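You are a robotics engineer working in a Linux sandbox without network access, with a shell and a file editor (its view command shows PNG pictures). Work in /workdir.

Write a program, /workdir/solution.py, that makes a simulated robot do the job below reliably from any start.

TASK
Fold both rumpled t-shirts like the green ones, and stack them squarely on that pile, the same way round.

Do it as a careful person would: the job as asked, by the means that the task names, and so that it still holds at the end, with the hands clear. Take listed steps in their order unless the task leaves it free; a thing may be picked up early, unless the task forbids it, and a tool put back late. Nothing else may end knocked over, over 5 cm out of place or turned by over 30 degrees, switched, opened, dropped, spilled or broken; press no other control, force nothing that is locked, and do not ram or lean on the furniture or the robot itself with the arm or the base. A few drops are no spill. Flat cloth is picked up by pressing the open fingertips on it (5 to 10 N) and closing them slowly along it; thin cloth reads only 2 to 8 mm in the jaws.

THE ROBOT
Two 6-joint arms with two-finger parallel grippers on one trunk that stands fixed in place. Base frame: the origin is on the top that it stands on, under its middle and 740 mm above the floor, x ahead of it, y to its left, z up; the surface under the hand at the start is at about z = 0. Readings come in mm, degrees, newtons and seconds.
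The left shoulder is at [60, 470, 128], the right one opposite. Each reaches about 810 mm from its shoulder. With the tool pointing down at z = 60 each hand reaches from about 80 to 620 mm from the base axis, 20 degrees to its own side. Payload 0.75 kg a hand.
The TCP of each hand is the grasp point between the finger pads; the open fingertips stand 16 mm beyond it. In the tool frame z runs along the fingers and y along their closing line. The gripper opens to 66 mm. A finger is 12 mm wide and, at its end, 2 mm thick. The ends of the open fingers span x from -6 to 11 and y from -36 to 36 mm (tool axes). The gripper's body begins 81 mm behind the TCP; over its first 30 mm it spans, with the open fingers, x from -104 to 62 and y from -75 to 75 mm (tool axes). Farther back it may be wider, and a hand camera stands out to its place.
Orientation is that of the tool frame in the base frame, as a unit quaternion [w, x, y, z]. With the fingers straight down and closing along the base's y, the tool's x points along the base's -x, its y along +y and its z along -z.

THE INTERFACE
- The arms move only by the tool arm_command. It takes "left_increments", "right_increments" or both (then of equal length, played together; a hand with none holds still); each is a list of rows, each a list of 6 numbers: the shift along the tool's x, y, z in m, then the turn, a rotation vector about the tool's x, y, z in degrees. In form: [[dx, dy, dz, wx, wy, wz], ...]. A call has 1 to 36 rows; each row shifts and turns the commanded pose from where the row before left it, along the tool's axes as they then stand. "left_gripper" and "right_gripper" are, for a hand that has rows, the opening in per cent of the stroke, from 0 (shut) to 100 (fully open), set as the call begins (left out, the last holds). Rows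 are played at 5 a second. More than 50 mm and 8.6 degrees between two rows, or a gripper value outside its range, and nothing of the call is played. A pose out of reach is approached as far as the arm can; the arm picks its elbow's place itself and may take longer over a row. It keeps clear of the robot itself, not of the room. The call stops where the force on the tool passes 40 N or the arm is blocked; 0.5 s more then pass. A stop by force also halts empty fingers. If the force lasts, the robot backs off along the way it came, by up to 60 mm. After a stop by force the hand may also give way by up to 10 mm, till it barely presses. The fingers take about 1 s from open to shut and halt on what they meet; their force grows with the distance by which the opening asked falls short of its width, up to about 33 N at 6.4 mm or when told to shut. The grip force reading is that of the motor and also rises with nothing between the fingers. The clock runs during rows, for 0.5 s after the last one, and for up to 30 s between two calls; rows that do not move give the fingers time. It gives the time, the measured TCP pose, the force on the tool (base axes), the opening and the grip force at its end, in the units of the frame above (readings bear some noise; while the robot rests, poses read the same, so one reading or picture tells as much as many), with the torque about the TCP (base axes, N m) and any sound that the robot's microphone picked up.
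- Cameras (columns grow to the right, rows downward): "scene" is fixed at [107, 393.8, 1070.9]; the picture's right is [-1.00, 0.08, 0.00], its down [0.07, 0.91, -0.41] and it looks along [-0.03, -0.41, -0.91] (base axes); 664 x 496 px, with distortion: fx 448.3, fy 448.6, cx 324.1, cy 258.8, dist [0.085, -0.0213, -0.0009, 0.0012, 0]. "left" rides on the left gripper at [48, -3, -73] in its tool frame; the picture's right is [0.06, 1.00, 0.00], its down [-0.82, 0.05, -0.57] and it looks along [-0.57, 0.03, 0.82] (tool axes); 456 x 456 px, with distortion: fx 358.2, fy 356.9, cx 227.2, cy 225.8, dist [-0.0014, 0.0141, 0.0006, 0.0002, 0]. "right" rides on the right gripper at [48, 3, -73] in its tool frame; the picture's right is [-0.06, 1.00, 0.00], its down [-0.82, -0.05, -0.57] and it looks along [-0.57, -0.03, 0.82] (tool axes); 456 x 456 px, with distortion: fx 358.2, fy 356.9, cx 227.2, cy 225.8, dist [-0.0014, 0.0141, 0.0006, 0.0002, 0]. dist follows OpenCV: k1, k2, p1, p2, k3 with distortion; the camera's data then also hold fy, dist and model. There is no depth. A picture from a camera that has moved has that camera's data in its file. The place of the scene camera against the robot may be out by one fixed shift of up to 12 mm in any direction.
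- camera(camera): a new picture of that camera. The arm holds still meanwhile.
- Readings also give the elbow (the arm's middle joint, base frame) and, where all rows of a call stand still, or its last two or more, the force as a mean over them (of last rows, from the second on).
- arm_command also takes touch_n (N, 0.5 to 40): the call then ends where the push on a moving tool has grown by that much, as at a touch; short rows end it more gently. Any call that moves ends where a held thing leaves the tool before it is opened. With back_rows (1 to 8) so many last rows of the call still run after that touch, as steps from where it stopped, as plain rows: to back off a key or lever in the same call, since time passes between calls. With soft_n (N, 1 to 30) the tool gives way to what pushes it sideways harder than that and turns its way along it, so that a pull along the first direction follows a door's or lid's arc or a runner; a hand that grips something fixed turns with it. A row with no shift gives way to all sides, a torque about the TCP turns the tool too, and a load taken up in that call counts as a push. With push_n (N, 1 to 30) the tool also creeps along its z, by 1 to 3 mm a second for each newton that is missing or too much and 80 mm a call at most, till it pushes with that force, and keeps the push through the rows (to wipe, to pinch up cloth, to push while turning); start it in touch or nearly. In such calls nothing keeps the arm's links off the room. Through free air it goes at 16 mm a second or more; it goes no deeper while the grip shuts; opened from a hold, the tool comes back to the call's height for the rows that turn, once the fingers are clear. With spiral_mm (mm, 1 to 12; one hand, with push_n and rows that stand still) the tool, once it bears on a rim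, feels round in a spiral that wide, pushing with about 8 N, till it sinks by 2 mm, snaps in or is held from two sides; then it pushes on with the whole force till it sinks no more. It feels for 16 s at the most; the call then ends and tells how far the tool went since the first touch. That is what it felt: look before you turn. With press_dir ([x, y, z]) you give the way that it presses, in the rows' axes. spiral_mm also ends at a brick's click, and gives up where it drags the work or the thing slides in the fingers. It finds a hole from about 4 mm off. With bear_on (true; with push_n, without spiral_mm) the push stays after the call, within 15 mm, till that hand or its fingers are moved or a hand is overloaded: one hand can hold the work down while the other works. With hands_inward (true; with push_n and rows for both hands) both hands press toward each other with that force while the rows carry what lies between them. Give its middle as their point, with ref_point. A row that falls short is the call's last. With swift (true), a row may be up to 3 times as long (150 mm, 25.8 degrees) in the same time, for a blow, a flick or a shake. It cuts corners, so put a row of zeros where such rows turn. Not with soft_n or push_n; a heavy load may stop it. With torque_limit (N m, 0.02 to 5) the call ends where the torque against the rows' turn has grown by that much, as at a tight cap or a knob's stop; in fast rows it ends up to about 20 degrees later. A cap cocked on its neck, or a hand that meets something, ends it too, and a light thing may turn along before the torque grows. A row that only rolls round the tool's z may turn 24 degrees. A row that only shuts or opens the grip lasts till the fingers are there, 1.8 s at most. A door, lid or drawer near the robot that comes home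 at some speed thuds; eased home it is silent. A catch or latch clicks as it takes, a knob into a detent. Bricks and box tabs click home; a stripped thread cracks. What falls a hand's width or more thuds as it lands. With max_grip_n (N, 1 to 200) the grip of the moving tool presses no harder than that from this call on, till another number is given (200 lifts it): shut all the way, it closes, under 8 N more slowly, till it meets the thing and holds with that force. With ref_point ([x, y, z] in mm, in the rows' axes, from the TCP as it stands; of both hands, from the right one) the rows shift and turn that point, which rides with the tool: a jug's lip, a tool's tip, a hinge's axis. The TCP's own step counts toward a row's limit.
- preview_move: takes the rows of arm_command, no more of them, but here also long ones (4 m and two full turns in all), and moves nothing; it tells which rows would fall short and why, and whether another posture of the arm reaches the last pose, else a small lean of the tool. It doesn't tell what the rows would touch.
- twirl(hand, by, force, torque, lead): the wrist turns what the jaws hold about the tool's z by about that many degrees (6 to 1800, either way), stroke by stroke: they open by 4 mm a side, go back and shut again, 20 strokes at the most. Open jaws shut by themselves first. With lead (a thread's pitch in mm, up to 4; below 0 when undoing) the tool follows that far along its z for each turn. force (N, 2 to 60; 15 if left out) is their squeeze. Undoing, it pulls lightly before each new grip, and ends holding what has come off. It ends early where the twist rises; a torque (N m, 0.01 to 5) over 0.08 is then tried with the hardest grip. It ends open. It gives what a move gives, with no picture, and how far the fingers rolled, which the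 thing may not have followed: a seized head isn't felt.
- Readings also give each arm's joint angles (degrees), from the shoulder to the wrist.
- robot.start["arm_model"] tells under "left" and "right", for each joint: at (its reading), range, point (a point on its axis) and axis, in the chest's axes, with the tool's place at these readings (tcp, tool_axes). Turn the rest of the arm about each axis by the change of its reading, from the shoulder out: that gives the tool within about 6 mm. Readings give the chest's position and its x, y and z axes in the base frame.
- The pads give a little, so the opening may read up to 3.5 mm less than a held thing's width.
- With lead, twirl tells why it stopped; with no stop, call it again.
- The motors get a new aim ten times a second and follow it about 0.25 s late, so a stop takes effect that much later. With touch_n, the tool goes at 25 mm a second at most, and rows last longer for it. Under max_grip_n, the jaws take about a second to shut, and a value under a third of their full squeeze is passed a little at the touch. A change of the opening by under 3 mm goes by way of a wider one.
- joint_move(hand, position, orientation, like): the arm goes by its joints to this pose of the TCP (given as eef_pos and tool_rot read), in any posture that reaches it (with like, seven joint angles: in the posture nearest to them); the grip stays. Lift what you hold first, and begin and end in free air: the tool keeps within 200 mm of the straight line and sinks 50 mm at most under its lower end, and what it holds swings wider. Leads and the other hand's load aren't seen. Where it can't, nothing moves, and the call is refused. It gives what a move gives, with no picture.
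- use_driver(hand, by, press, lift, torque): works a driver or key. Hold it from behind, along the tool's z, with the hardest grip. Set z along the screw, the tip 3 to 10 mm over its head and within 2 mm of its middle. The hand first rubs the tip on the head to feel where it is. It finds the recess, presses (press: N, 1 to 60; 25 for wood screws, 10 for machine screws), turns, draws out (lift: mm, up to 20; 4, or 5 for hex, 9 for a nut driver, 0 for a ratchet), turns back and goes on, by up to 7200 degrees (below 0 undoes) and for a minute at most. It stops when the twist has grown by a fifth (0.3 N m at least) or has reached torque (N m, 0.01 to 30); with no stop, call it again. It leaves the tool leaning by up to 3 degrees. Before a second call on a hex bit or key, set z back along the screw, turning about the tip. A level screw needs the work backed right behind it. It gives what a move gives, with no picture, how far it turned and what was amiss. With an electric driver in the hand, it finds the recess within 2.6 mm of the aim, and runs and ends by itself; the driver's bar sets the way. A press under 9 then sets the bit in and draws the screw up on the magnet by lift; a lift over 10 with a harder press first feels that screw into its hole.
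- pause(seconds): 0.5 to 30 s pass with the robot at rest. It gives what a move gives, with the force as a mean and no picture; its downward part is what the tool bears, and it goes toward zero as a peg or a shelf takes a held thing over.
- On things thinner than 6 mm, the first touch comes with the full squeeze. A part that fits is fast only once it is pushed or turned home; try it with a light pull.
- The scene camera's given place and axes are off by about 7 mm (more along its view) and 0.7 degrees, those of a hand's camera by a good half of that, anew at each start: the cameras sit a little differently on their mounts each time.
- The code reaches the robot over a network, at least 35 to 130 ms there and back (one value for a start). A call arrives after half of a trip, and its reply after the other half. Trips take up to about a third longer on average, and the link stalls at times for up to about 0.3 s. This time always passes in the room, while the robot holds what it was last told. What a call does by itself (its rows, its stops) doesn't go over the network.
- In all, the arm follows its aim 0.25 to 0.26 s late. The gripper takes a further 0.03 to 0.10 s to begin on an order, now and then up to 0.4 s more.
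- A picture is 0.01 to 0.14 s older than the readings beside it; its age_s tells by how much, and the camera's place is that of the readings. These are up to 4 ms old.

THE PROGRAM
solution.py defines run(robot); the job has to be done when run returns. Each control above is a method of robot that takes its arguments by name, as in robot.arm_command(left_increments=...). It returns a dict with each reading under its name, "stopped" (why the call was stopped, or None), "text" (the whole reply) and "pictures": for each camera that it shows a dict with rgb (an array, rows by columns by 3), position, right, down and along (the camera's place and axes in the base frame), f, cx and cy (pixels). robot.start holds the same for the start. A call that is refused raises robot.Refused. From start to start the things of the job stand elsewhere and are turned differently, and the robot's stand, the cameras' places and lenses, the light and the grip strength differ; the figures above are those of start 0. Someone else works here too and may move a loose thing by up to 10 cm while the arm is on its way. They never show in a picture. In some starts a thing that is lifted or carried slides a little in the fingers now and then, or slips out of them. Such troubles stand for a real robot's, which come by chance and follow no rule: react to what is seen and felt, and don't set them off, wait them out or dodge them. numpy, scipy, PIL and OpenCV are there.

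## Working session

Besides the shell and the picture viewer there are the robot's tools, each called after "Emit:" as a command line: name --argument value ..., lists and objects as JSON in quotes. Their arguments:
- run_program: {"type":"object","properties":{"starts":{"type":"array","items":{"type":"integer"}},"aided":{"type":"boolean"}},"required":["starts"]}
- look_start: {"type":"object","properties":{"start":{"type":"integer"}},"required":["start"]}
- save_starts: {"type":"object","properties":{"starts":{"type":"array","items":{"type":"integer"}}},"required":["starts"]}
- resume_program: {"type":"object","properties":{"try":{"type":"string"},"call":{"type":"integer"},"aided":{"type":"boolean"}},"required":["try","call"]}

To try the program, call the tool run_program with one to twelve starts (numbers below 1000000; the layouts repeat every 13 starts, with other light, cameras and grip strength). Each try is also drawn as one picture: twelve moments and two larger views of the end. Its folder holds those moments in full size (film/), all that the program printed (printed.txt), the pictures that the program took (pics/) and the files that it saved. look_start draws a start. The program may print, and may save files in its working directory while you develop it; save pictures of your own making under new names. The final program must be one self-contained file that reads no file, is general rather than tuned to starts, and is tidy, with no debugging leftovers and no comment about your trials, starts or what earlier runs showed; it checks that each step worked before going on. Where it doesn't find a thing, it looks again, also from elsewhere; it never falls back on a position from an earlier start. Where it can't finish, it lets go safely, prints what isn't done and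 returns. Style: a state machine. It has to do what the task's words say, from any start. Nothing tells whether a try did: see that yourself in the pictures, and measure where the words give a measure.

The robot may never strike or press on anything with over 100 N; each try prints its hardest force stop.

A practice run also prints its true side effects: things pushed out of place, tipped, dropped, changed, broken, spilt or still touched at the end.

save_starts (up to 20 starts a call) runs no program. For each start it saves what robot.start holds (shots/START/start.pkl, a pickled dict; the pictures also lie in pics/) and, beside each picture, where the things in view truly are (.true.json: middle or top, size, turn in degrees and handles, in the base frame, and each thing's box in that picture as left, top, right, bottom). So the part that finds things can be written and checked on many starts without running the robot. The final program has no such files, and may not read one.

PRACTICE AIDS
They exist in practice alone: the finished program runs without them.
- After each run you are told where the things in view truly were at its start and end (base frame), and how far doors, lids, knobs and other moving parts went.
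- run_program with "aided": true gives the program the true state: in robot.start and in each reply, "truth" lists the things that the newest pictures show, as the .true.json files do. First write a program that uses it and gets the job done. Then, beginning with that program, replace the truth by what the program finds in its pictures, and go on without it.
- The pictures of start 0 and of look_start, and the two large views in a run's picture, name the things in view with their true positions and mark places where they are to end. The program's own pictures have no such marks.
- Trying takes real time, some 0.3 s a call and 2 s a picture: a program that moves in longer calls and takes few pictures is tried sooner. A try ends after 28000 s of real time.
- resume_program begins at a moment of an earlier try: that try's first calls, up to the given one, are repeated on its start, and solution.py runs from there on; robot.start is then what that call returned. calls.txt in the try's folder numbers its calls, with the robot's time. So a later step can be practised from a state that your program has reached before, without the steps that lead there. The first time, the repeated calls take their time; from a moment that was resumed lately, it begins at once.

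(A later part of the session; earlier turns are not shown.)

View /workdir/pics/m1.png

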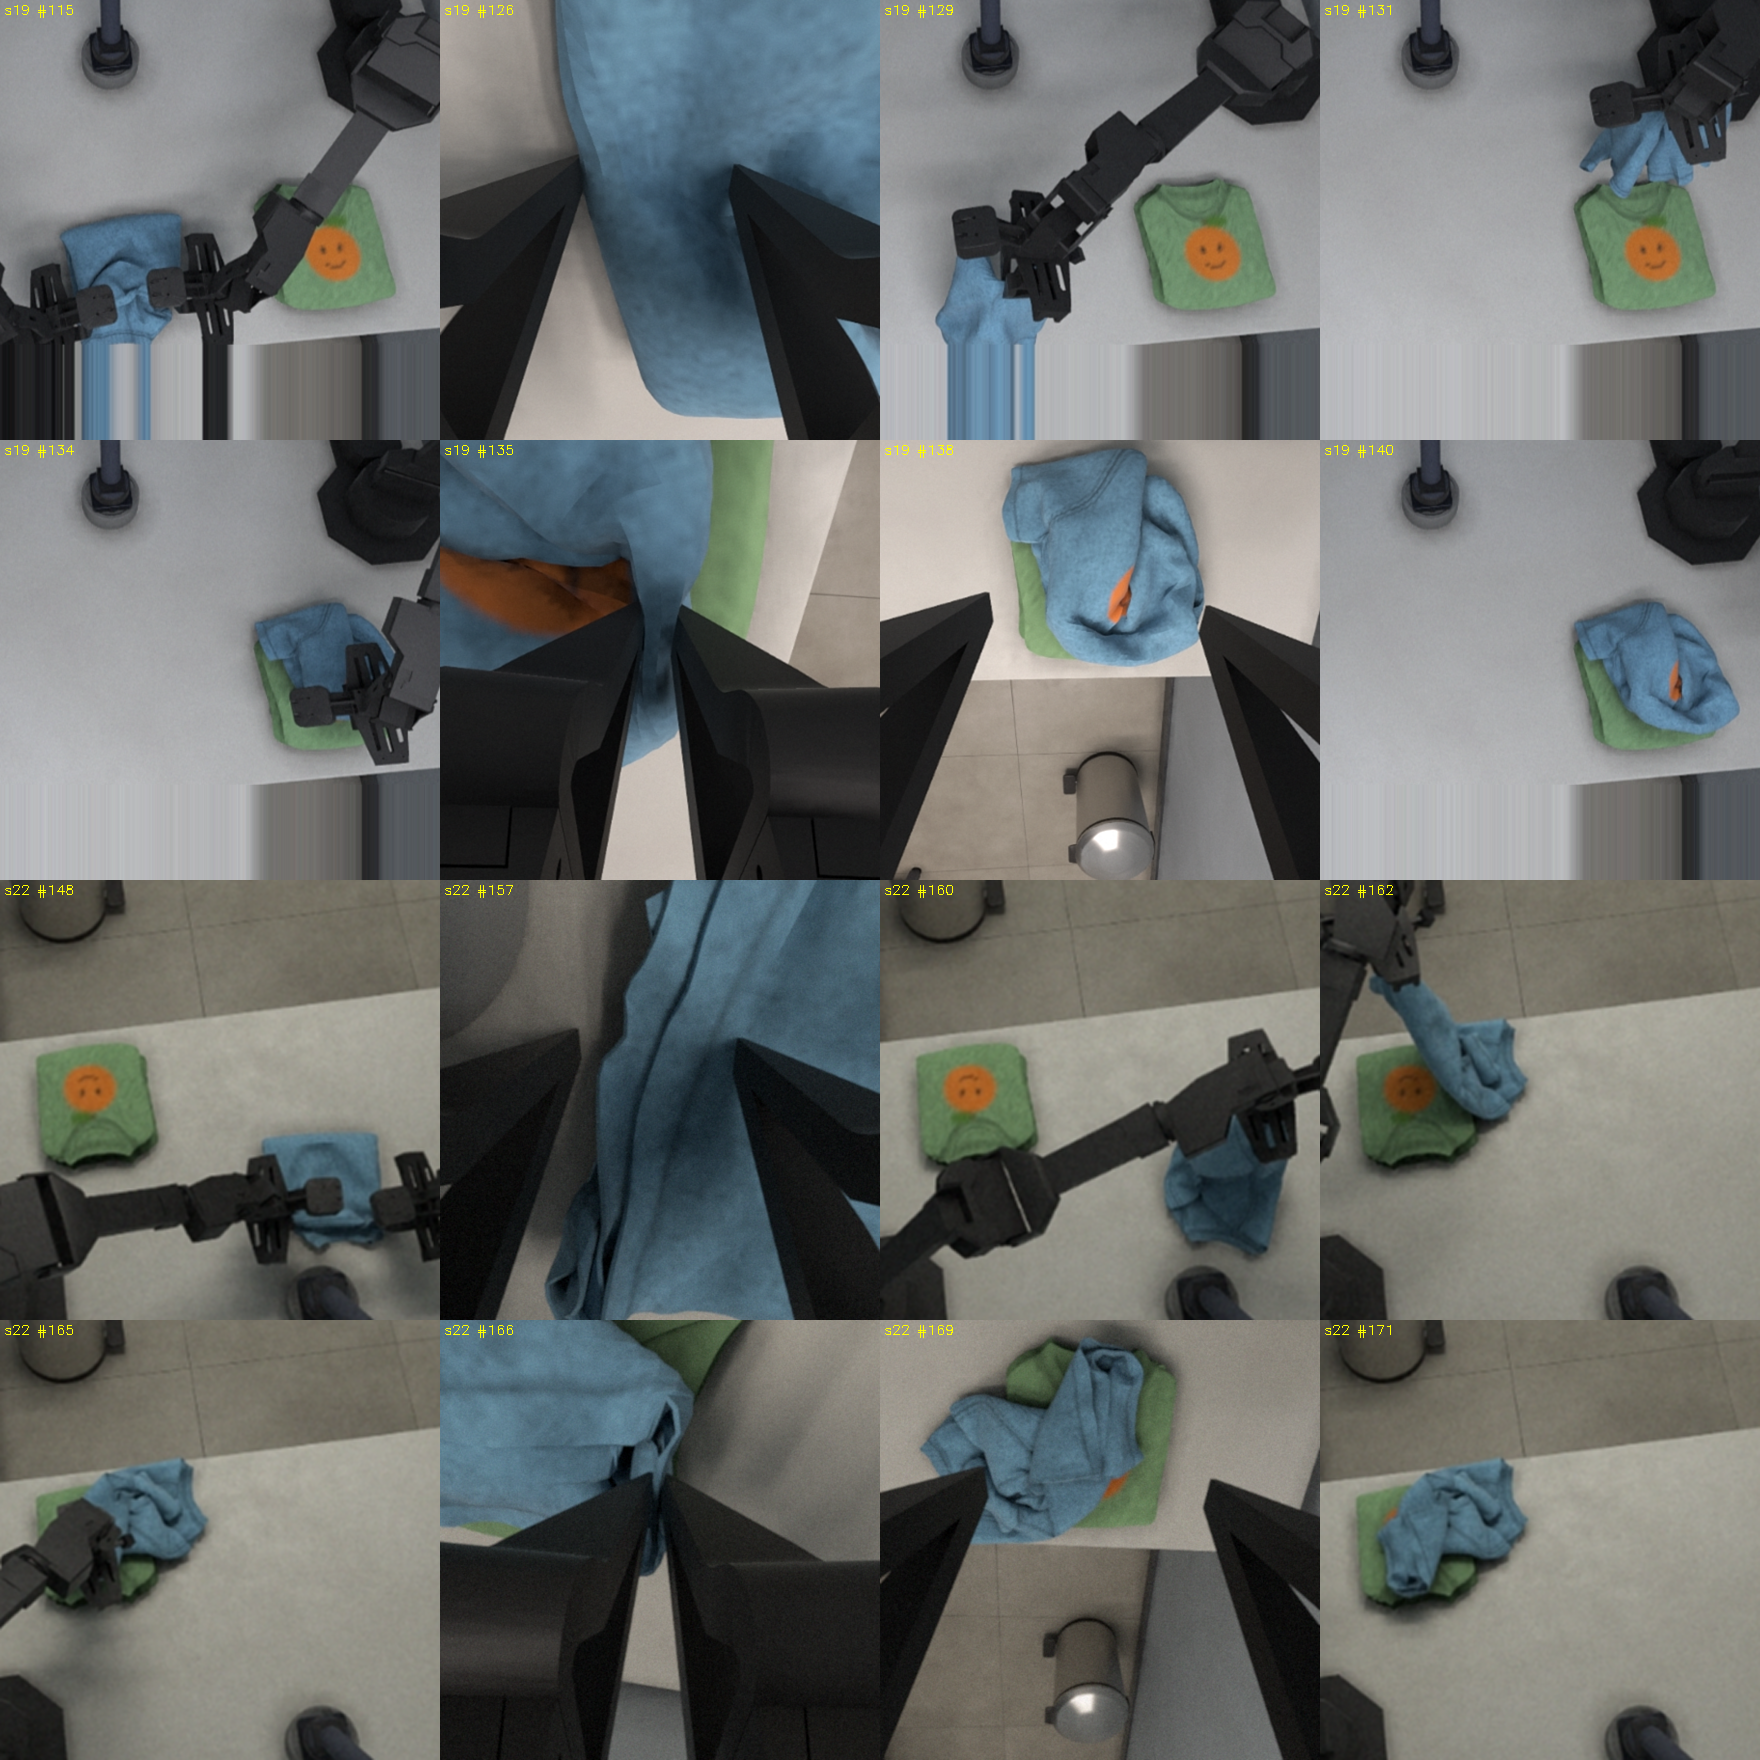

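```bash
cd /workdir && sed -n '5,13p' runs/008_start22/log.txt | cut -c1-170; sed -n '/#60 /,/#92 /p' runs/008_start13/log.txt | cut -c1-175 | sed -n '28,75p'; head -c 600 runs/008_start13/calls.txt; grep -h 'contact' runs/008_*/log.txt | python3 -c "
import sys,re,numpy as np
a=np.array([[float(x) for x in re.findall(r'-?\d+\.\d+',l)] for l in sys.stdin]);print(len(a),np.percentile(np.abs(a),[50,90,98],axis=0).round(1))"
```

```text
[    3] STATE measure_pile
[    5]    #3 t=3.4 l n=6 p=[330.3, 312.2, 319.5] F=[-2.8, 0.7, -2.4] o=65.9 ff=0.1 left_gripper=100 
[    6]    #4 pic left
[    7]    #5 t=4.6 l n=2 p=[337.7, 282.5, 319.9] F=[-2.2, 1.8, -2.9] o=65.9 ff=0.1 left_gripper=100 
[    8]    #6 pic left
[    9]    #7 t=6.4 l n=5 p=[348.5, 283.6, 113.7] F=[0.7, -0.1, 0.7] o=65.9 ff=0.1  
[   14]    #8 t=12.0 l n=25 p=[349.1, 283.2, 83.8] F=[0.2, -0.1, 1.3] o=65.9 ff=0.0 push_n=3 
[   15]    #9 t=12.8 l n=1 p=[345.2, 285.8, 102.1] F=[-0.7, 0.0, -1.9] o=65.9 ff=0.0  
[   16]    #10 pic left
[  952]    #72 t=118.3 r n=21 p=[99.5, -216.2, 22.1] F=[0.0, 1.8, 1.9] o=1.7 ff=32.9  
[  970]    #73 t=121.0 l n=8 p=[72.7, 94.1, 70.2] F=[0.7, 0.5, -2.7] o=30.4 ff=0.1 left_gripper=45 right_gripper=45 
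[  970]    #73 t=121.0 r n=8 p=[80.7, -235.5, 78.3] F=[0.3, 0.7, -2.1] o=29.8 ff=0.1 left_gripper=45 right_gripper=45 
[  970] STATE assess
[  980]    #74 t=124.1 l n=12 p=[380.9, 478.0, 207.3] F=[0.8, 0.2, -1.9] o=30.4 ff=0.1 swift=True 
[  980]    #74 t=124.1 r n=12 p=[379.0, -472.5, 207.8] F=[-3.1, -0.5, -0.2] o=29.8 ff=0.0 swift=True 
[  981]    #75 pic scene
[  981] look 110928.0 0.0
[  982] open? 0.91 [84.8, -50.8] 1.4 print 4348.0 widths [274.3, 282.4, 288.2] extent [-2.0, -199.7] [384.3, 185.7]
[  982] STATE turn_over
[  982] pinch {'left': [389.0, 56.0, 22.0, -65.0, 0.0, -0.0], 'right': [405.0, -180.0, 22.0, 69.0, 0.0, 0.0]} 18.09
[  986]    #76 t=127.8 l n=11 p=[384.5, 67.2, 36.7] F=[0.5, -1.1, 1.5] o=40.3 ff=0.1 swift=True left_gripper=61 right_gripper=61 
[  986]    #76 t=127.8 r n=11 p=[408.0, -182.5, 42.2] F=[0.2, -0.6, 1.6] o=39.7 ff=0.0 swift=True left_gripper=61 right_gripper=61 
[  988]    #77 pic scene
[  989]    #78 pic left
[  989] match left [383.5, 69.6] guess [-15.2, -18.5] got [-15.2, -18.5] 0.99
[  990]    #79 pic right
[  990] match right [407.3, -184.5] guess [-12.6, -19.2] got [-10.6, -17.2] 0.99
[  995]    #80 t=129.6 l n=2 p=[389.3, 56.4, 23.1] F=[-3.4, 5.2, 1.1] o=40.3 ff=0.1  
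[  995]    #80 t=129.6 r n=2 p=[406.6, -176.4, 27.1] F=[-0.8, -1.3, 1.3] o=39.7 ff=0.0  
[ 1006]    #81 t=131.0 l n=4 p=[391.2, 53.3, 22.4] F=[-3.5, 5.1, 8.4] o=40.3 ff=0.1 push_n=6 
[ 1006]    #81 t=131.0 r n=4 p=[408.2, -175.4, 16.7] F=[-0.1, -0.6, 4.1] o=39.7 ff=0.2 push_n=6 
[ 1008]    #82 pic left
[ 1008] contact left miss [-1.7, 0.0] z 6.49 rematch [0.0, -2.0]
[ 1011]    #83 pic right
[ 1011] contact right miss [-1.0, -1.4] z 0.71 rematch [0.0, 0.0]
[ 1026]    #84 t=132.9 l n=1 p=[389.1, 49.9, 21.6] F=[-2.7, 1.4, 7.6] o=2.8 ff=32.8 push_n=6 left_gripper=0 right_gripper=0 
[ 1026]    #84 t=132.9 r n=1 p=[407.1, -171.7, 16.8] F=[1.3, 2.4, 8.2] o=2.4 ff=33.2 push_n=6 left_gripper=0 right_gripper=0 
[ 1026] pinched left miss [0.3, 3.5] 5.67 2.8
[ 1026] pinched right miss [0.0, -5.3] 0.79 2.4
[ 1026] yaws {'left': np.float64(-65.0), 'right': np.float64(65.0)}
[ 1049]    #85 t=135.6 l n=10 p=[379.1, 6.0, 378.5] F=[0.2, -0.4, -1.4] o=2.8 ff=33.1  
[ 1049]    #85 t=135.6 r n=10 p=[384.4, -191.2, 396.4] F=[-1.2, -0.1, -2.0] o=2.3 ff=33.2  
[ 1062]    #86 t=137.4 l n=7 p=[376.6, 21.1, 384.4] F=[0.0, -0.6, 1.7] o=2.8 ff=33.3 touch_n=7 STOP stopped in row 6 (right hand): the force on the tool changed by as much as 
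[ 1062]    #86 t=137.4 r n=7 p=[386.4, -210.6, 398.7] F=[-3.3, -2.6, -4.6] o=2.3 ff=33.1 touch_n=7 STOP stopped in row 6 (right hand): the force on the tool changed by as much
[ 1062] stretched 217 222.66
[ 1065]    #87 pic scene
[ 1108]    #88 t=142.3 l n=20 p=[120.9, 52.1, 25.4] F=[2.2, -4.4, 11.0] o=2.8 ff=33.0  
[ 1108]    #88 t=142.3 r n=20 p=[128.6, -194.7, 23.8] F=[1.2, 3.1, -0.5] o=2.3 ff=32.3  
[ 1129]    #89 t=145.0 l n=8 p=[94.2, 67.8, 74.4] F=[0.0, 0.3, -2.1] o=29.8 ff=0.1 left_gripper=45 right_gripper=45 
[ 1129]    #89 t=145.0 r n=8 p=[106.5, -209.2, 82.6] F=[0.0, 1.3, -2.3] o=30.4 ff=0.0 left_gripper=45 right_gripper=45 
[ 1129] STATE assess
[ 1137]    #90 t=147.3 l n=8 p=[377.8, 479.9, 220.9] F=[-0.4, 0.4, -2.4] o=29.8 ff=0.1 swift=True 
[ 1137]    #90 t=147.3 r n=8 p=[386.6, -469.1, 212.8] F=[-2.7, 0.4, -0.7] o=30.4 ff=0.1 swift=True 
[ 1139]    #91 pic scene
[ 1139] look 118148.0 0.0
[ 1139] open? 0.95 [439.6, -28.0] -178.0 print 0.0 widths [290.5, 292.3, 294.2] extent [-3.9, -226.3] [379.7, 228.3]
[ 1139] STATE fold_sleeves
1 1.1 s arm_command
2 1.2 s camera
3 3.5 s arm_command
4 3.6 s camera
5 4.8 s arm_command
6 4.9 s camera
7 6.6 s arm_command
8 12.3 s arm_command
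9 13.1 s arm_command
10 13.2 s camera
11 14.9 s arm_command
12 15.0 s camera
13 17.4 s arm_command
14 17.5 s camera
15 17.7 s camera
16 19.2 s arm_command
17 20.7 s arm_command
18 20.8 s camera
19 26.6 s arm_command
20 28.2 s arm_command
21 31.1 s arm_command
22 32.5 s arm_command
23 32.7 s camera
24 32.9 s camera
25 36.2 s arm_command
26 36.3 s camera
27 36.6 s camera
28 37.9 s arm_command
29 39.5 s arm_command
30 39.6 s camera
31 45.3 s arm_command176 [[ 0.9  0.9  3.7  2.   2. ]
 [ 2.2  2.3  8.9  4.   6. ]
 [ 3.2  4.9 24.5  9.  10. ]]
```

```bash
cd /workdir && ls && wc -l src/*.py tools/*.py && cat src/a_head.py src/b_arms.py
```

```text
pics
runs
shots
solution.py
src
start0
tools
   42 src/a_head.py
  237 src/b_arms.py
  232 src/c_vision.py
  173 src/d_shape.py
   37 src/dbg.py
   27 src/e1.py
   19 src/e2.py
   18 src/e3.py
   68 src/e4.py
  127 src/e_hands.py
  392 src/f_job.py
   66 src/lib0.py
   14 tools/c1.py
   13 tools/c2.py
   18 tools/c3.py
   28 tools/geo.py
   13 tools/lib.py
   69 tools/mock.py
   14 tools/mont.py
   11 tools/raw.py
   20 tools/seq.py
   12 tools/states.py
   20 tools/tv.py
 1670 total
import itertools

import cv2
import numpy as np
from scipy import ndimage, optimize
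from scipy.spatial.transform import Rotation

HANDS = ("left", "right")
OTHER = {"left": "right", "right": "left"}
SIDE = {"left": 1.0, "right": -1.0}


def unit(v):
    v = np.asarray(v, float)
    return v / max(np.linalg.norm(v), 1e-9)


def norm(v):
    return float(np.linalg.norm(v))


def heading(v):
    return float(np.degrees(np.arctan2(v[1], v[0])))


def towards(degrees):
    return np.array([np.cos(np.radians(degrees)), np.sin(np.radians(degrees))])


def wrap(degrees, period=360.0):
    return (degrees + period / 2) % period - period / 2


def across(v):
    """The vector turned a quarter turn to the left."""
    return np.array([-v[1], v[0]], float)


def turned(points, degrees):
    c, s = towards(degrees)
    return np.asarray(points, float) @ np.array([[c, s], [-s, c]])


# ---------------------------------------------------------------- the arms
# A pose is [x, y, z, yaw, lean, sway] in mm and degrees, and x, y, z is the
# point between the fingertips. Upright, the fingers point down, the hand camera
# looks toward the heading yaw, and the jaws close across that heading. Lean
# tips the fingers away from the arm's shoulder, sway tips them to its left.

UPPER_ARM, FOREARM, HAND_LENGTH = 306.0, 300.0, 216.0
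FINGERTIPS = np.array([2.0, 0.0, 16.0])
STROKE = 66.0
HAND_BALLS = np.array([[0, 0, -15, 22], [0, 0, -55, 35], [0, 55, -112, 26], [0, -55, -112, 26], [-82, 0, -115, 28],
                       [-45, 0, -115, 35], [45, 0, -100, 30], [0, 0, -125, 50], [0, 0, -175, 45]], float)


class Blocked(Exception):
    """A move did not get to its end."""


def pose(xy, z, yaw, lean=0.0, sway=0.0):
    return np.array([xy[0], xy[1], z, yaw, lean, sway], float)


def tipping(lean, sway, bearing):
    x, y = turned([lean, sway], bearing)
    return Rotation.from_rotvec([y, -x, 0.0], degrees=True).as_matrix()


class Arms:
    """Keeps the commanded poses and turns way points into rows."""

    def __init__(self, robot):
        self.robot = robot
        self.reading = robot.start
        chest = np.array(robot.start["chest position"])
        self.shoulder = {h: chest + robot.start["arm_model"][h]["point"][1] for h in HANDS}
        self.aim = {h: self.measured(h) for h in HANDS}
        self.sent = dict(self.aim)

    def axes(self, hand):
        w, x, y, z = self.reading[hand + "_tool_rot"]
        return Rotation.from_quat([x, y, z, w]).as_matrix()

    def tips(self, hand):
        return self.reading[hand + "_eef_pos"] + self.axes(hand) @ FINGERTIPS

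    def opening(self, hand):
        return self.reading[hand + "_opening"]

    def force(self, hand):
        return np.array(self.reading[hand + "_contact_force"], float)

    def bearing(self, hand, xy):
        return heading(np.asarray(xy[:2]) - self.shoulder[hand][:2])

    def radius(self, hand, xy):
        return norm(np.asarray(xy[:2]) - self.shoulder[hand][:2])

    def tool_axes(self, hand, p):
        spin = Rotation.from_euler("z", p[3], degrees=True).as_matrix()
        return tipping(p[4], p[5], self.bearing(hand, p)) @ spin @ np.diag([-1.0, 1.0, -1.0])

    def measured(self, hand):
        tips, axes = self.tips(hand), self.axes(hand)
        bearing = self.bearing(hand, tips)
        lean, sway = turned(unit(axes[:2, 2]), -bearing) * np.degrees(np.arccos(np.clip(-axes[2, 2], -1, 1)))
        yaw = heading(-(tipping(lean, sway, bearing).T @ axes)[:, 0])
        by_joints = bearing + SIDE[hand] * self.reading[hand + "_joint angles"][6]
        return pose(tips, tips[2], by_joints + wrap(yaw - by_joints), lean, sway)

    def links(self, hand, p, leans):
        """For the pose with each of these leans: the fingers' direction, and the wrist and elbow from the shoulder."""
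        tilt = np.radians(turned(np.c_[leans, np.full(len(leans), p[5])], self.bearing(hand, p)))
        angle = np.linalg.norm(tilt, axis=1)
        fingers = np.c_[tilt * np.sinc(angle / np.pi)[:, None], -np.cos(angle)]
        wrist = p[:3] - HAND_LENGTH * fingers - self.shoulder[hand]
        span = np.linalg.norm(wrist, axis=1)
        radius = np.linalg.norm(wrist[:, :2], axis=1)
        bend = np.arccos(np.clip((UPPER_ARM ** 2 + span ** 2 - FOREARM ** 2) / (2 * UPPER_ARM * span), -1, 1))
        pitch = np.arctan2(radius, wrist[:, 2]) - bend
        return fingers, wrist, UPPER_ARM * np.c_[wrist[:, :2] * (np.sin(pitch) / radius)[:, None], np.cos(pitch)]

    def strain(self, hand, p, leans):
        """How far (mm or degrees) the pose, with each of these leans, is beyond what the arm does with ease."""
        fingers, wrist, elbow = self.links(hand, p, leans)
        out = wrist[:, :2] / np.linalg.norm(wrist[:, :2], axis=1)[:, None]
        wrist_bend = np.degrees(np.arccos(np.clip(((wrist - elbow) * fingers).sum(1) / FOREARM, -1, 1)))
        # The back of the upper arm stays over the table, since walls may stand beyond it.
        behind = np.maximum(25 - 0.96 * (elbow[:, :2] * out).sum(1) + 0.19 * elbow[:, 2], 0)
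        beside = behind * np.abs(out[:, 1]) + 55 * np.abs(out[:, 0])
        ahead = wrist[:, :2] @ towards(self.bearing(hand, p))
        span = np.linalg.norm(wrist, axis=1)
        return np.max([span - 580, 150 - ahead, wrist_bend - 118, behind - 200, beside - 105, 0 * span], axis=0)

    def forearm_roll(self, hand, p):
        fingers, wrist, elbow = (v[0] for v in self.links(hand, p, [p[4]]))
        left = np.r_[across(unit(wrist[:2])), 0.0]
        return abs(heading([fingers @ np.cross(left, unit(wrist - elbow)), fingers @ left]))

    def balls(self, hand, p):
        """The arm in this pose as a row of balls: x, y, z and radius."""
        _, wrist, elbow = (v[0] for v in self.links(hand, p, [p[4]]))
        arm = self.shoulder[hand] + np.vstack([np.linspace(wrist, elbow, 7), np.linspace(elbow, np.zeros(3), 7)])
        return np.vstack([np.c_[p[:3] + HAND_BALLS[:, :3] @ self.tool_axes(hand, p).T, HAND_BALLS[:, 3]],
                          np.c_[arm, np.full(len(arm), 42.0)]])

    def clearance(self, poses):
        """The least gap between the arms in these poses, and between them and the trunk."""
        balls = [self.balls(hand, p) for hand, p in poses.items()]
        gaps = [np.min(np.linalg.norm(b[:, :2], axis=1) - b[:, 3] - np.where(b[:, 2] < 50, 52, 22)) for b in balls]
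        if len(balls) == 2:
            a, b = balls
            gaps.append(np.min(np.linalg.norm(a[:, None, :3] - b[:, :3], axis=2) - a[:, None, 3] - b[:, 3]) - 12)
        return min(gaps)

    def postures(self, hand, xy, closing, care, twists=(-100, 100)):
        """Poses at the table with both fingertips level, best first, each with what speaks against it.

        The jaws should close along the heading closing; care tells how much that matters.
        """
        bearing = self.bearing(hand, xy)
        found = []
        for twist in [0.0, *(wrap(closing + 90 - bearing) + np.arange(-360, 361, 15))]:
            for pitch in range(-40, 61, 10) if twists[0] <= twist <= twists[1] else ():
                p = pose(xy, 22.0, bearing + twist, *(pitch * towards(twist)))
                if self.strain(hand, p, [p[4]])[0] == 0 and (abs(p[5]) < 1 or self.forearm_roll(hand, p) < 50):
                    awry = wrap(p[3] + 90 - closing, 180.0)
                    found.append((care * awry ** 2 + pitch ** 2 + 0.05 * twist ** 2, p))
        return sorted((f for f in found if self.clearance({hand: f[1]}) > 12), key=lambda f: f[0])

    def best_postures(self, options):
        """Of each hand's postures, those that go best together, with their cost; None if none do."""
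        for choice in sorted(itertools.product(*options.values()), key=lambda c: sum(f[0] for f in c))[:3000]:
            poses = {hand: f[1] for hand, f in zip(options, choice)}
            if self.clearance({**self.sent, **poses}) > 12:
                return poses, sum(f[0] for f in choice)
        return None, np.inf

    def within_reach(self, hand, p):
        """The pose, with its lean changed as little as it takes for the arm to get there."""
        leans = p[4] + np.arange(-120.0, 120.5, 0.5)
        leans = leans[(leans > -50) & (leans < 115)]
        best = np.argmin(self.strain(hand, p, leans) * 100 + np.abs(leans - p[4]))
        return np.r_[p[:4], leans[best], p[5]]

    def between(self, hand, a, b, share, swing):
        p = a + (b - a) * share
        if swing:
            radius = self.radius(hand, a) * (1 - share) + self.radius(hand, b) * share
            bearing = self.bearing(hand, a) * (1 - share) + self.bearing(hand, b) * share
            p[:2] = self.shoulder[hand][:2] + radius * towards(bearing)
        return self.within_reach(hand, p)

    def plan(self, ways, speed, swing):
        """Poses, one a row, that take the hands through their way points in step."""
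        rows = {h: [] for h in ways}
        start = dict(self.aim)
        shares = np.linspace(0, 1, 13)
        for ends in zip(*ways.values()):
            ends = dict(zip(ways, ends))
            cost = np.full(len(shares) - 1, 1e-6)
            for h in ways:
                steps = np.diff([self.between(h, start[h], ends[h], s, swing) for s in shares], axis=0)
                cost = np.max([cost, np.linalg.norm(steps[:, :3], axis=1) / (speed / 5),
                               np.linalg.norm(steps[:, 3:], axis=1) / max(7.5, speed / 32)], axis=0)
            total = np.r_[0, np.cumsum(cost)]
            count = max(1, int(np.ceil(total[-1] - 0.02)))
            for share in np.interp(np.linspace(0, total[-1], count + 1)[1:], total, shares):
                for h in ways:
                    rows[h].append(self.between(h, start[h], ends[h], share, swing))
            start.update(ends)
        return rows

    def increments(self, rows, most_shift, most_turn):
        """Rows for arm_command; a step that is too long for one row is split."""
        out = {h: [] for h in rows}
        last = dict(self.sent)
        for poses in zip(*rows.values()):
            steps = {}
            for h, p in zip(rows, poses):
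                old, new = self.tool_axes(h, last[h]), self.tool_axes(h, p)
                steps[h] = (old, p[:3] - last[h][:3] - (new - old) @ FINGERTIPS,
                            Rotation.from_matrix(old.T @ new).as_rotvec(degrees=True))
                last[h] = p
            parts = 1 + int(max(max(norm(s) / most_shift, norm(t) / most_turn) for _, s, t in steps.values()))
            for h, (axes, shift, turn) in steps.items():
                for _ in range(parts):
                    out[h].append(np.r_[axes.T @ shift / 1000 / parts, turn / parts].tolist())
                    axes = axes @ Rotation.from_rotvec(turn / parts, degrees=True).as_matrix()
        return out

    def move(self, ways, speed=230.0, swing=False, jaws=None, wait=0, **options):
        """Takes each hand through its way point or list of them; jaws gives openings in mm.

        Tells whether a touch that was asked for ended the move, and raises Blocked if anything else did.
        """
        ways = {h: np.atleast_2d(w).astype(float) for h, w in ways.items()}
        poses = self.plan(ways, speed, swing)
        scale = 3 if options.get("swift") else 1
        rows = self.increments(poses, 49.8 * scale, 8.55 * scale)
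        before = dict(self.sent)
        for h in ways:
            rows[h] += [[0.0] * 6] * wait
            self.aim[h], self.sent[h] = ways[h][-1], poses[h][-1]
            if jaws and h in jaws:
                options[h + "_gripper"] = float(np.clip(100 * jaws[h] / STROKE, 0, 100))
        for first in range(0, len(next(iter(rows.values()))), 36):
            part = {h + "_increments": r[first:first + 36] for h, r in rows.items()}
            self.reading = self.robot.arm_command(**part, **options)
            why = self.reading["stopped"]
            if why and "as was asked" in why:
                for h in ways:
                    self.aim[h] = self.sent[h] = self.nearest_on_way(h, [before[h]] + poses[h])
                return True
            if why or "out of reach" in self.reading["text"]:
                for h in ways:
                    self.aim[h] = self.sent[h] = self.measured(h)
                raise Blocked(why or "a pose was out of reach")
        return False

    def nearest_on_way(self, hand, way):
        dense = np.concatenate([np.linspace(a, b, 30) for a, b in zip(way, way[1:])])
        return dense[np.argmin(np.linalg.norm(dense[:, :3] - self.tips(hand), axis=1))]

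    def stay(self, hands, **options):
        return self.move({h: self.aim[h] for h in hands}, **options)

    def shifted(self, hand, xy=(0.0, 0.0), z=0.0):
        return self.aim[hand] + [xy[0], xy[1], z, 0, 0, 0]

    def at_height(self, hand, z):
        return self.shifted(hand, z=z - self.aim[hand][2])

    def easy_yaw(self, hand, xy, yaw):
        """Of a yaw and its opposite, the one that twists the wrist less."""
        bearing = self.bearing(hand, xy)
        return bearing + wrap(yaw - bearing, 180.0)
```

```bash
cd /workdir && cat src/c_vision.py
```

```text
# ---------------------------------------------------------------- the cameras
# Pictures are laid onto a map of the table: rows run along x, columns along y.

CELL = 2.0
MAP_CORNER = np.array([-260.0, -720.0])
MAP_XY = MAP_CORNER + CELL * np.moveaxis(np.mgrid[:440, :670], 0, -1)
PRINT_HUE, PILE_HUE = -49.0, -128.0


def cell_of(xy):
    return np.clip(np.round((np.asarray(xy) - MAP_CORNER) / CELL).astype(int), 0, np.array(MAP_XY.shape[:2]) - 1)


def read_map(values, xy):
    cells = cell_of(xy)
    return values[cells[..., 0], cells[..., 1]]


def disc(radius):
    size = 2 * int(round(radius / CELL)) + 1
    return cv2.getStructuringElement(cv2.MORPH_ELLIPSE, (size, size))


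def morph(mask, operation, radius):
    return cv2.morphologyEx(mask.astype(np.uint8), operation, disc(radius)) > 0


def area(mask):
    return float(mask.sum()) * CELL ** 2


def blobs(mask, least_area):
    """The connected parts of a map, largest first."""
    _, labels, stats, _ = cv2.connectedComponentsWithStats(mask.astype(np.uint8))
    order = 1 + np.argsort(-stats[1:, cv2.CC_STAT_AREA])
    return [labels == k for k in order if stats[k, cv2.CC_STAT_AREA] * CELL ** 2 >= least_area]


def outline(mask):
    contours, _ = cv2.findContours(mask.astype(np.uint8), cv2.RETR_EXTERNAL, cv2.CHAIN_APPROX_NONE)
    return MAP_CORNER + CELL * max(contours, key=cv2.contourArea)[:, 0, ::-1]


class View:
    """A picture, with its colours told against the grey of the table."""

    def __init__(self, picture, shift=0.0):
        self.picture = picture
        self.position = np.array(picture["position"], float) + shift
        self.axes = np.array([picture["right"], picture["down"], picture["along"]], float)
        self.focal = np.array([picture["f"], picture.get("fy", picture["f"])])
        self.centre = np.array([picture["cx"], picture["cy"]])
        self.rgb = cv2.GaussianBlur(np.asarray(picture["rgb"], np.float32), (0, 0), 0.7)
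        logs = np.log(self.rgb + 4)
        self.chroma = logs[..., [0, 2]] - logs[..., [1]]
        self.light = self.rgb.max(axis=2)
        plain = (np.linalg.norm(self.chroma, axis=2) < 0.22) & (self.light > 60)
        if plain.sum() > 500:
            plain &= self.light >= np.percentile(self.light[plain], 60)
            self.chroma -= np.median(self.chroma[plain], axis=0)
            self.light /= np.median(self.light[plain])
        else:
            self.light /= np.percentile(self.light, 95)

    def pixels(self, points):
        x, y, z = np.moveaxis((points - self.position) @ self.axes.T, -1, 0)
        x, y = x / np.maximum(z, 1e-3), y / np.maximum(z, 1e-3)
        k1, k2, p1, p2, k3 = self.picture.get("dist", np.zeros(5))
        x, y = np.clip(x, -1.3, 1.3), np.clip(y, -1.1, 1.1)
        r2 = x * x + y * y
        gain = 1 + r2 * (k1 + r2 * (k2 + r2 * k3))
        bent = np.stack([x * gain + 2 * p1 * x * y + p2 * (r2 + 2 * x * x),
                         y * gain + 2 * p2 * x * y + p1 * (r2 + 2 * y * y)], axis=-1)
        return bent * self.focal + self.centre

    def mapped(self, image, z):
        uv = self.pixels(np.dstack([MAP_XY, np.full(MAP_XY.shape[:2], z)])).astype(np.float32)
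        return cv2.remap(np.asarray(image, np.float32), uv[..., 0], uv[..., 1], cv2.INTER_LINEAR)

    def coloured(self, hue, least, spread=22.0):
        along, aside = self.chroma @ towards(hue), np.abs(self.chroma @ towards(hue + 90))
        return (along > least) & (aside < along * np.tan(np.radians(spread))) & (self.light > 0.17)

    def sight(self, colour, z):
        """Maps, at the height z, of the cloth of this colour, of its print, and of what is surely not that cloth."""
        orange = self.coloured(PRINT_HUE, 0.5, 15.0)
        cloth = self.coloured(heading(colour), 0.45 * norm(colour))
        free = ~cloth & (self.light > 0.4)
        cloth, orange, free = np.moveaxis(self.mapped(np.dstack([cloth, orange, free]), z) > 0.5, -1, 0)
        parts = blobs(morph(cloth, cv2.MORPH_OPEN, 2), 300)
        parts = [part for part in parts if morph(part, cv2.MORPH_ERODE, 6).any()]
        cloth = np.any(parts, axis=0) if parts else np.zeros_like(cloth)
        near = morph(cloth, cv2.MORPH_DILATE, 6)
        printed = np.zeros_like(cloth)
        for spot in blobs(orange, 40):
            if (spot & near).any():
                printed |= spot
        cloth |= morph(cloth | printed, cv2.MORPH_CLOSE, 14) & morph(printed, cv2.MORPH_DILATE, 30)
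        return Sight(ndimage.binary_fill_holes(cloth), printed, free)


class Sight:
    """Where a shirt shows on the map of the table."""

    def __init__(self, cloth, printed, free):
        self.cloth, self.printed, self.free = cloth, printed, free & ~cloth
        self.signed = self.cloth.astype(np.float32) - self.free

    def main_part(self):
        cloth = (blobs(self.cloth, 0) or [self.cloth])[0]
        return Sight(cloth, self.printed & cloth, self.free)

    def hidden_share(self):
        """How much of the outline may be the edge of something in the way, or of the picture."""
        if area(self.cloth) < 3000:
            return 1.0
        unknown = morph(~self.cloth & ~self.free, cv2.MORPH_OPEN, 8)
        return float(np.mean(read_map(morph(unknown, cv2.MORPH_DILATE, 6), outline(self.cloth))))

    def differs_from(self, other):
        changed = (self.cloth & other.free) | (other.cloth & self.free)
        return area(morph(changed, cv2.MORPH_OPEN, 6)) > 1500


def mount_error(arms, hand, picture):
    """Where the hand's camera truly sits against its given place (tool axes), from the open fingertips that it sees."""
    view, axes = View(picture), arms.axes(hand)
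    half = arms.opening(hand) / 2 + 0.2
    corners = arms.tips(hand) + np.array([[6.0, -half, 0.0], [6.0, half, 0.0]]) @ axes.T
    seen = []
    for (u, v), inward in zip(view.pixels(corners).astype(int) - 45, (1, -1)):
        window = view.light[v:v + 91, u:u + 91]
        dark, bright = np.percentile(window, [5, 70])
        rows, columns = np.nonzero(blobs(window < dark + 0.3 * (bright - dark), 0)[0])
        best = np.argmax(0.6 * inward * columns - rows)
        seen.append([u + columns[best], v + rows[best]])

    def misfit(error):
        return np.r_[(view.pixels(corners - axes @ error) - seen).ravel() / 2.0, error / 3.0]

    return optimize.least_squares(misfit, np.zeros(3)).x


def match(near, far, spot, guess, leeway):
    """The shift that takes the sight from afar onto the one from near by, round a spot of the near one.

    Also gives the share of that neighbourhood in which the two then agree.
    """
    size, slack = 40, 30
    row, column = (np.asarray(spot) - MAP_CORNER) / CELL
    centre = (np.asarray(spot) - guess - MAP_CORNER) / CELL
    wide = cv2.getRectSubPix(far.signed, (2 * (size + slack) + 1,) * 2, (float(centre[1]), float(centre[0])))
    steps = CELL * np.moveaxis(np.mgrid[-slack:slack + 1, -slack:slack + 1], 0, -1)
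    weight = np.exp(-0.5 * ((CELL * np.mgrid[-size:size + 1, -size:size + 1]) ** 2).sum(0) / 40.0 ** 2)
    results = []
    for turn in (-6.0, -3.0, 0.0, 3.0, 6.0):
        warp = cv2.getRotationMatrix2D((float(column), float(row)), turn, 1.0)
        warp[:, 2] += [size - column, size - row]
        patch = (cv2.warpAffine(near.signed, warp, weight.shape) * weight).astype(np.float32)
        agree = cv2.matchTemplate(wide, patch, cv2.TM_CCORR) / max(np.abs(patch).sum(), 1.0)
        score = agree - 0.01 * (steps ** 2).sum(-1) / leeway ** 2 - 0.0002 * turn ** 2
        best = np.unravel_index(np.argmax(score), score.shape)
        results.append((score[best], guess - steps[best], (1 + agree[best]) / 2))
    return max(results, key=lambda r: r[0])[1:]


class Eyes:
    """Takes pictures, and learns how far each arm's readings lie from the scene camera's map."""

    def __init__(self, robot, arms):
        self.robot, self.arms = robot, arms
        self.mount = {h: mount_error(arms, h, robot.start["pictures"][h]) for h in HANDS}
        self.offsets = []

    def view(self, camera):
        picture = self.robot.camera(camera=camera)["pictures"][camera]
        return View(picture, self.arms.axes(camera) @ self.mount[camera] if camera in HANDS else 0.0)

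    def offset(self, hand, xy):
        """What to add to a place on the map to get this arm there, and how unsure that is."""
        def likeness(a, b):
            near = np.exp(-0.5 * norm(a[1] - b[1]) ** 2 / 500.0 ** 2)
            return near * (15.0 ** 2 + (a[0] == b[0]) * 10.0 ** 2)

        query = (hand, np.asarray(xy[:2], float))
        if not self.offsets:
            return np.zeros(2), np.sqrt(likeness(query, query))
        among = np.array([[likeness(a, b) for b in self.offsets] for a in self.offsets])
        toward = np.array([likeness(query, a) for a in self.offsets])
        weights = np.linalg.solve(among + np.diag([a[3] ** 2 for a in self.offsets]), toward)
        return weights @ [a[2] for a in self.offsets], np.sqrt(likeness(query, query) - weights @ toward)

    def for_arm(self, hand, xy):
        return np.asarray(xy[:2], float) + self.offset(hand, xy)[0]

    def for_map(self, hand, xy):
        return np.asarray(xy[:2], float) - self.offset(hand, xy)[0]

    def learn(self, hand, xy, offset, doubt):
        self.offsets.append((hand, np.array(xy[:2], float), np.array(offset, float), doubt))


def find_colours(view):
    """The colours of the rumpled shirts: large, strongly coloured patches that are not the green pile."""
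    strong = (np.linalg.norm(view.chroma, axis=2) > 0.3) & (view.light > 0.4)
    strong &= ~view.coloured(PILE_HUE, 0.1) & ~view.coloured(PRINT_HUE, 0.1, 19.0)
    chroma = view.mapped(view.chroma, 20.0)
    patches = blobs(morph(view.mapped(strong, 20.0) > 0.5, cv2.MORPH_OPEN, 8), 3000)
    colours = []
    for patch in patches:
        colour = np.median(chroma[patch], axis=0)
        if all(abs(wrap(heading(colour) - heading(c))) > 25 for c in colours):
            colours.append(colour)
    return colours


def corners_of(sight, size=30.0):
    """Tips of the outline that point into free table: (place, inward direction, share of cloth round it)."""
    if not sight.cloth.any():
        return []
    kernel = disc(size).astype(np.float32) / disc(size).sum()
    line = outline(sight.cloth)
    share = 1 - read_map(cv2.filter2D(sight.free.astype(np.float32), -1, kernel), line)
    share = ndimage.gaussian_filter1d(share, 1.5, mode="wrap")
    points = MAP_XY[sight.cloth]
    found = []
    for k in np.nonzero((share == ndimage.minimum_filter1d(share, 21, mode="wrap")) & (share < 0.45))[0]:
        round_it = points[np.linalg.norm(points - line[k], axis=1) < 1.3 * size]
        found.append((line[k], unit(round_it.mean(axis=0) - line[k]), float(share[k])))
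    return found
```

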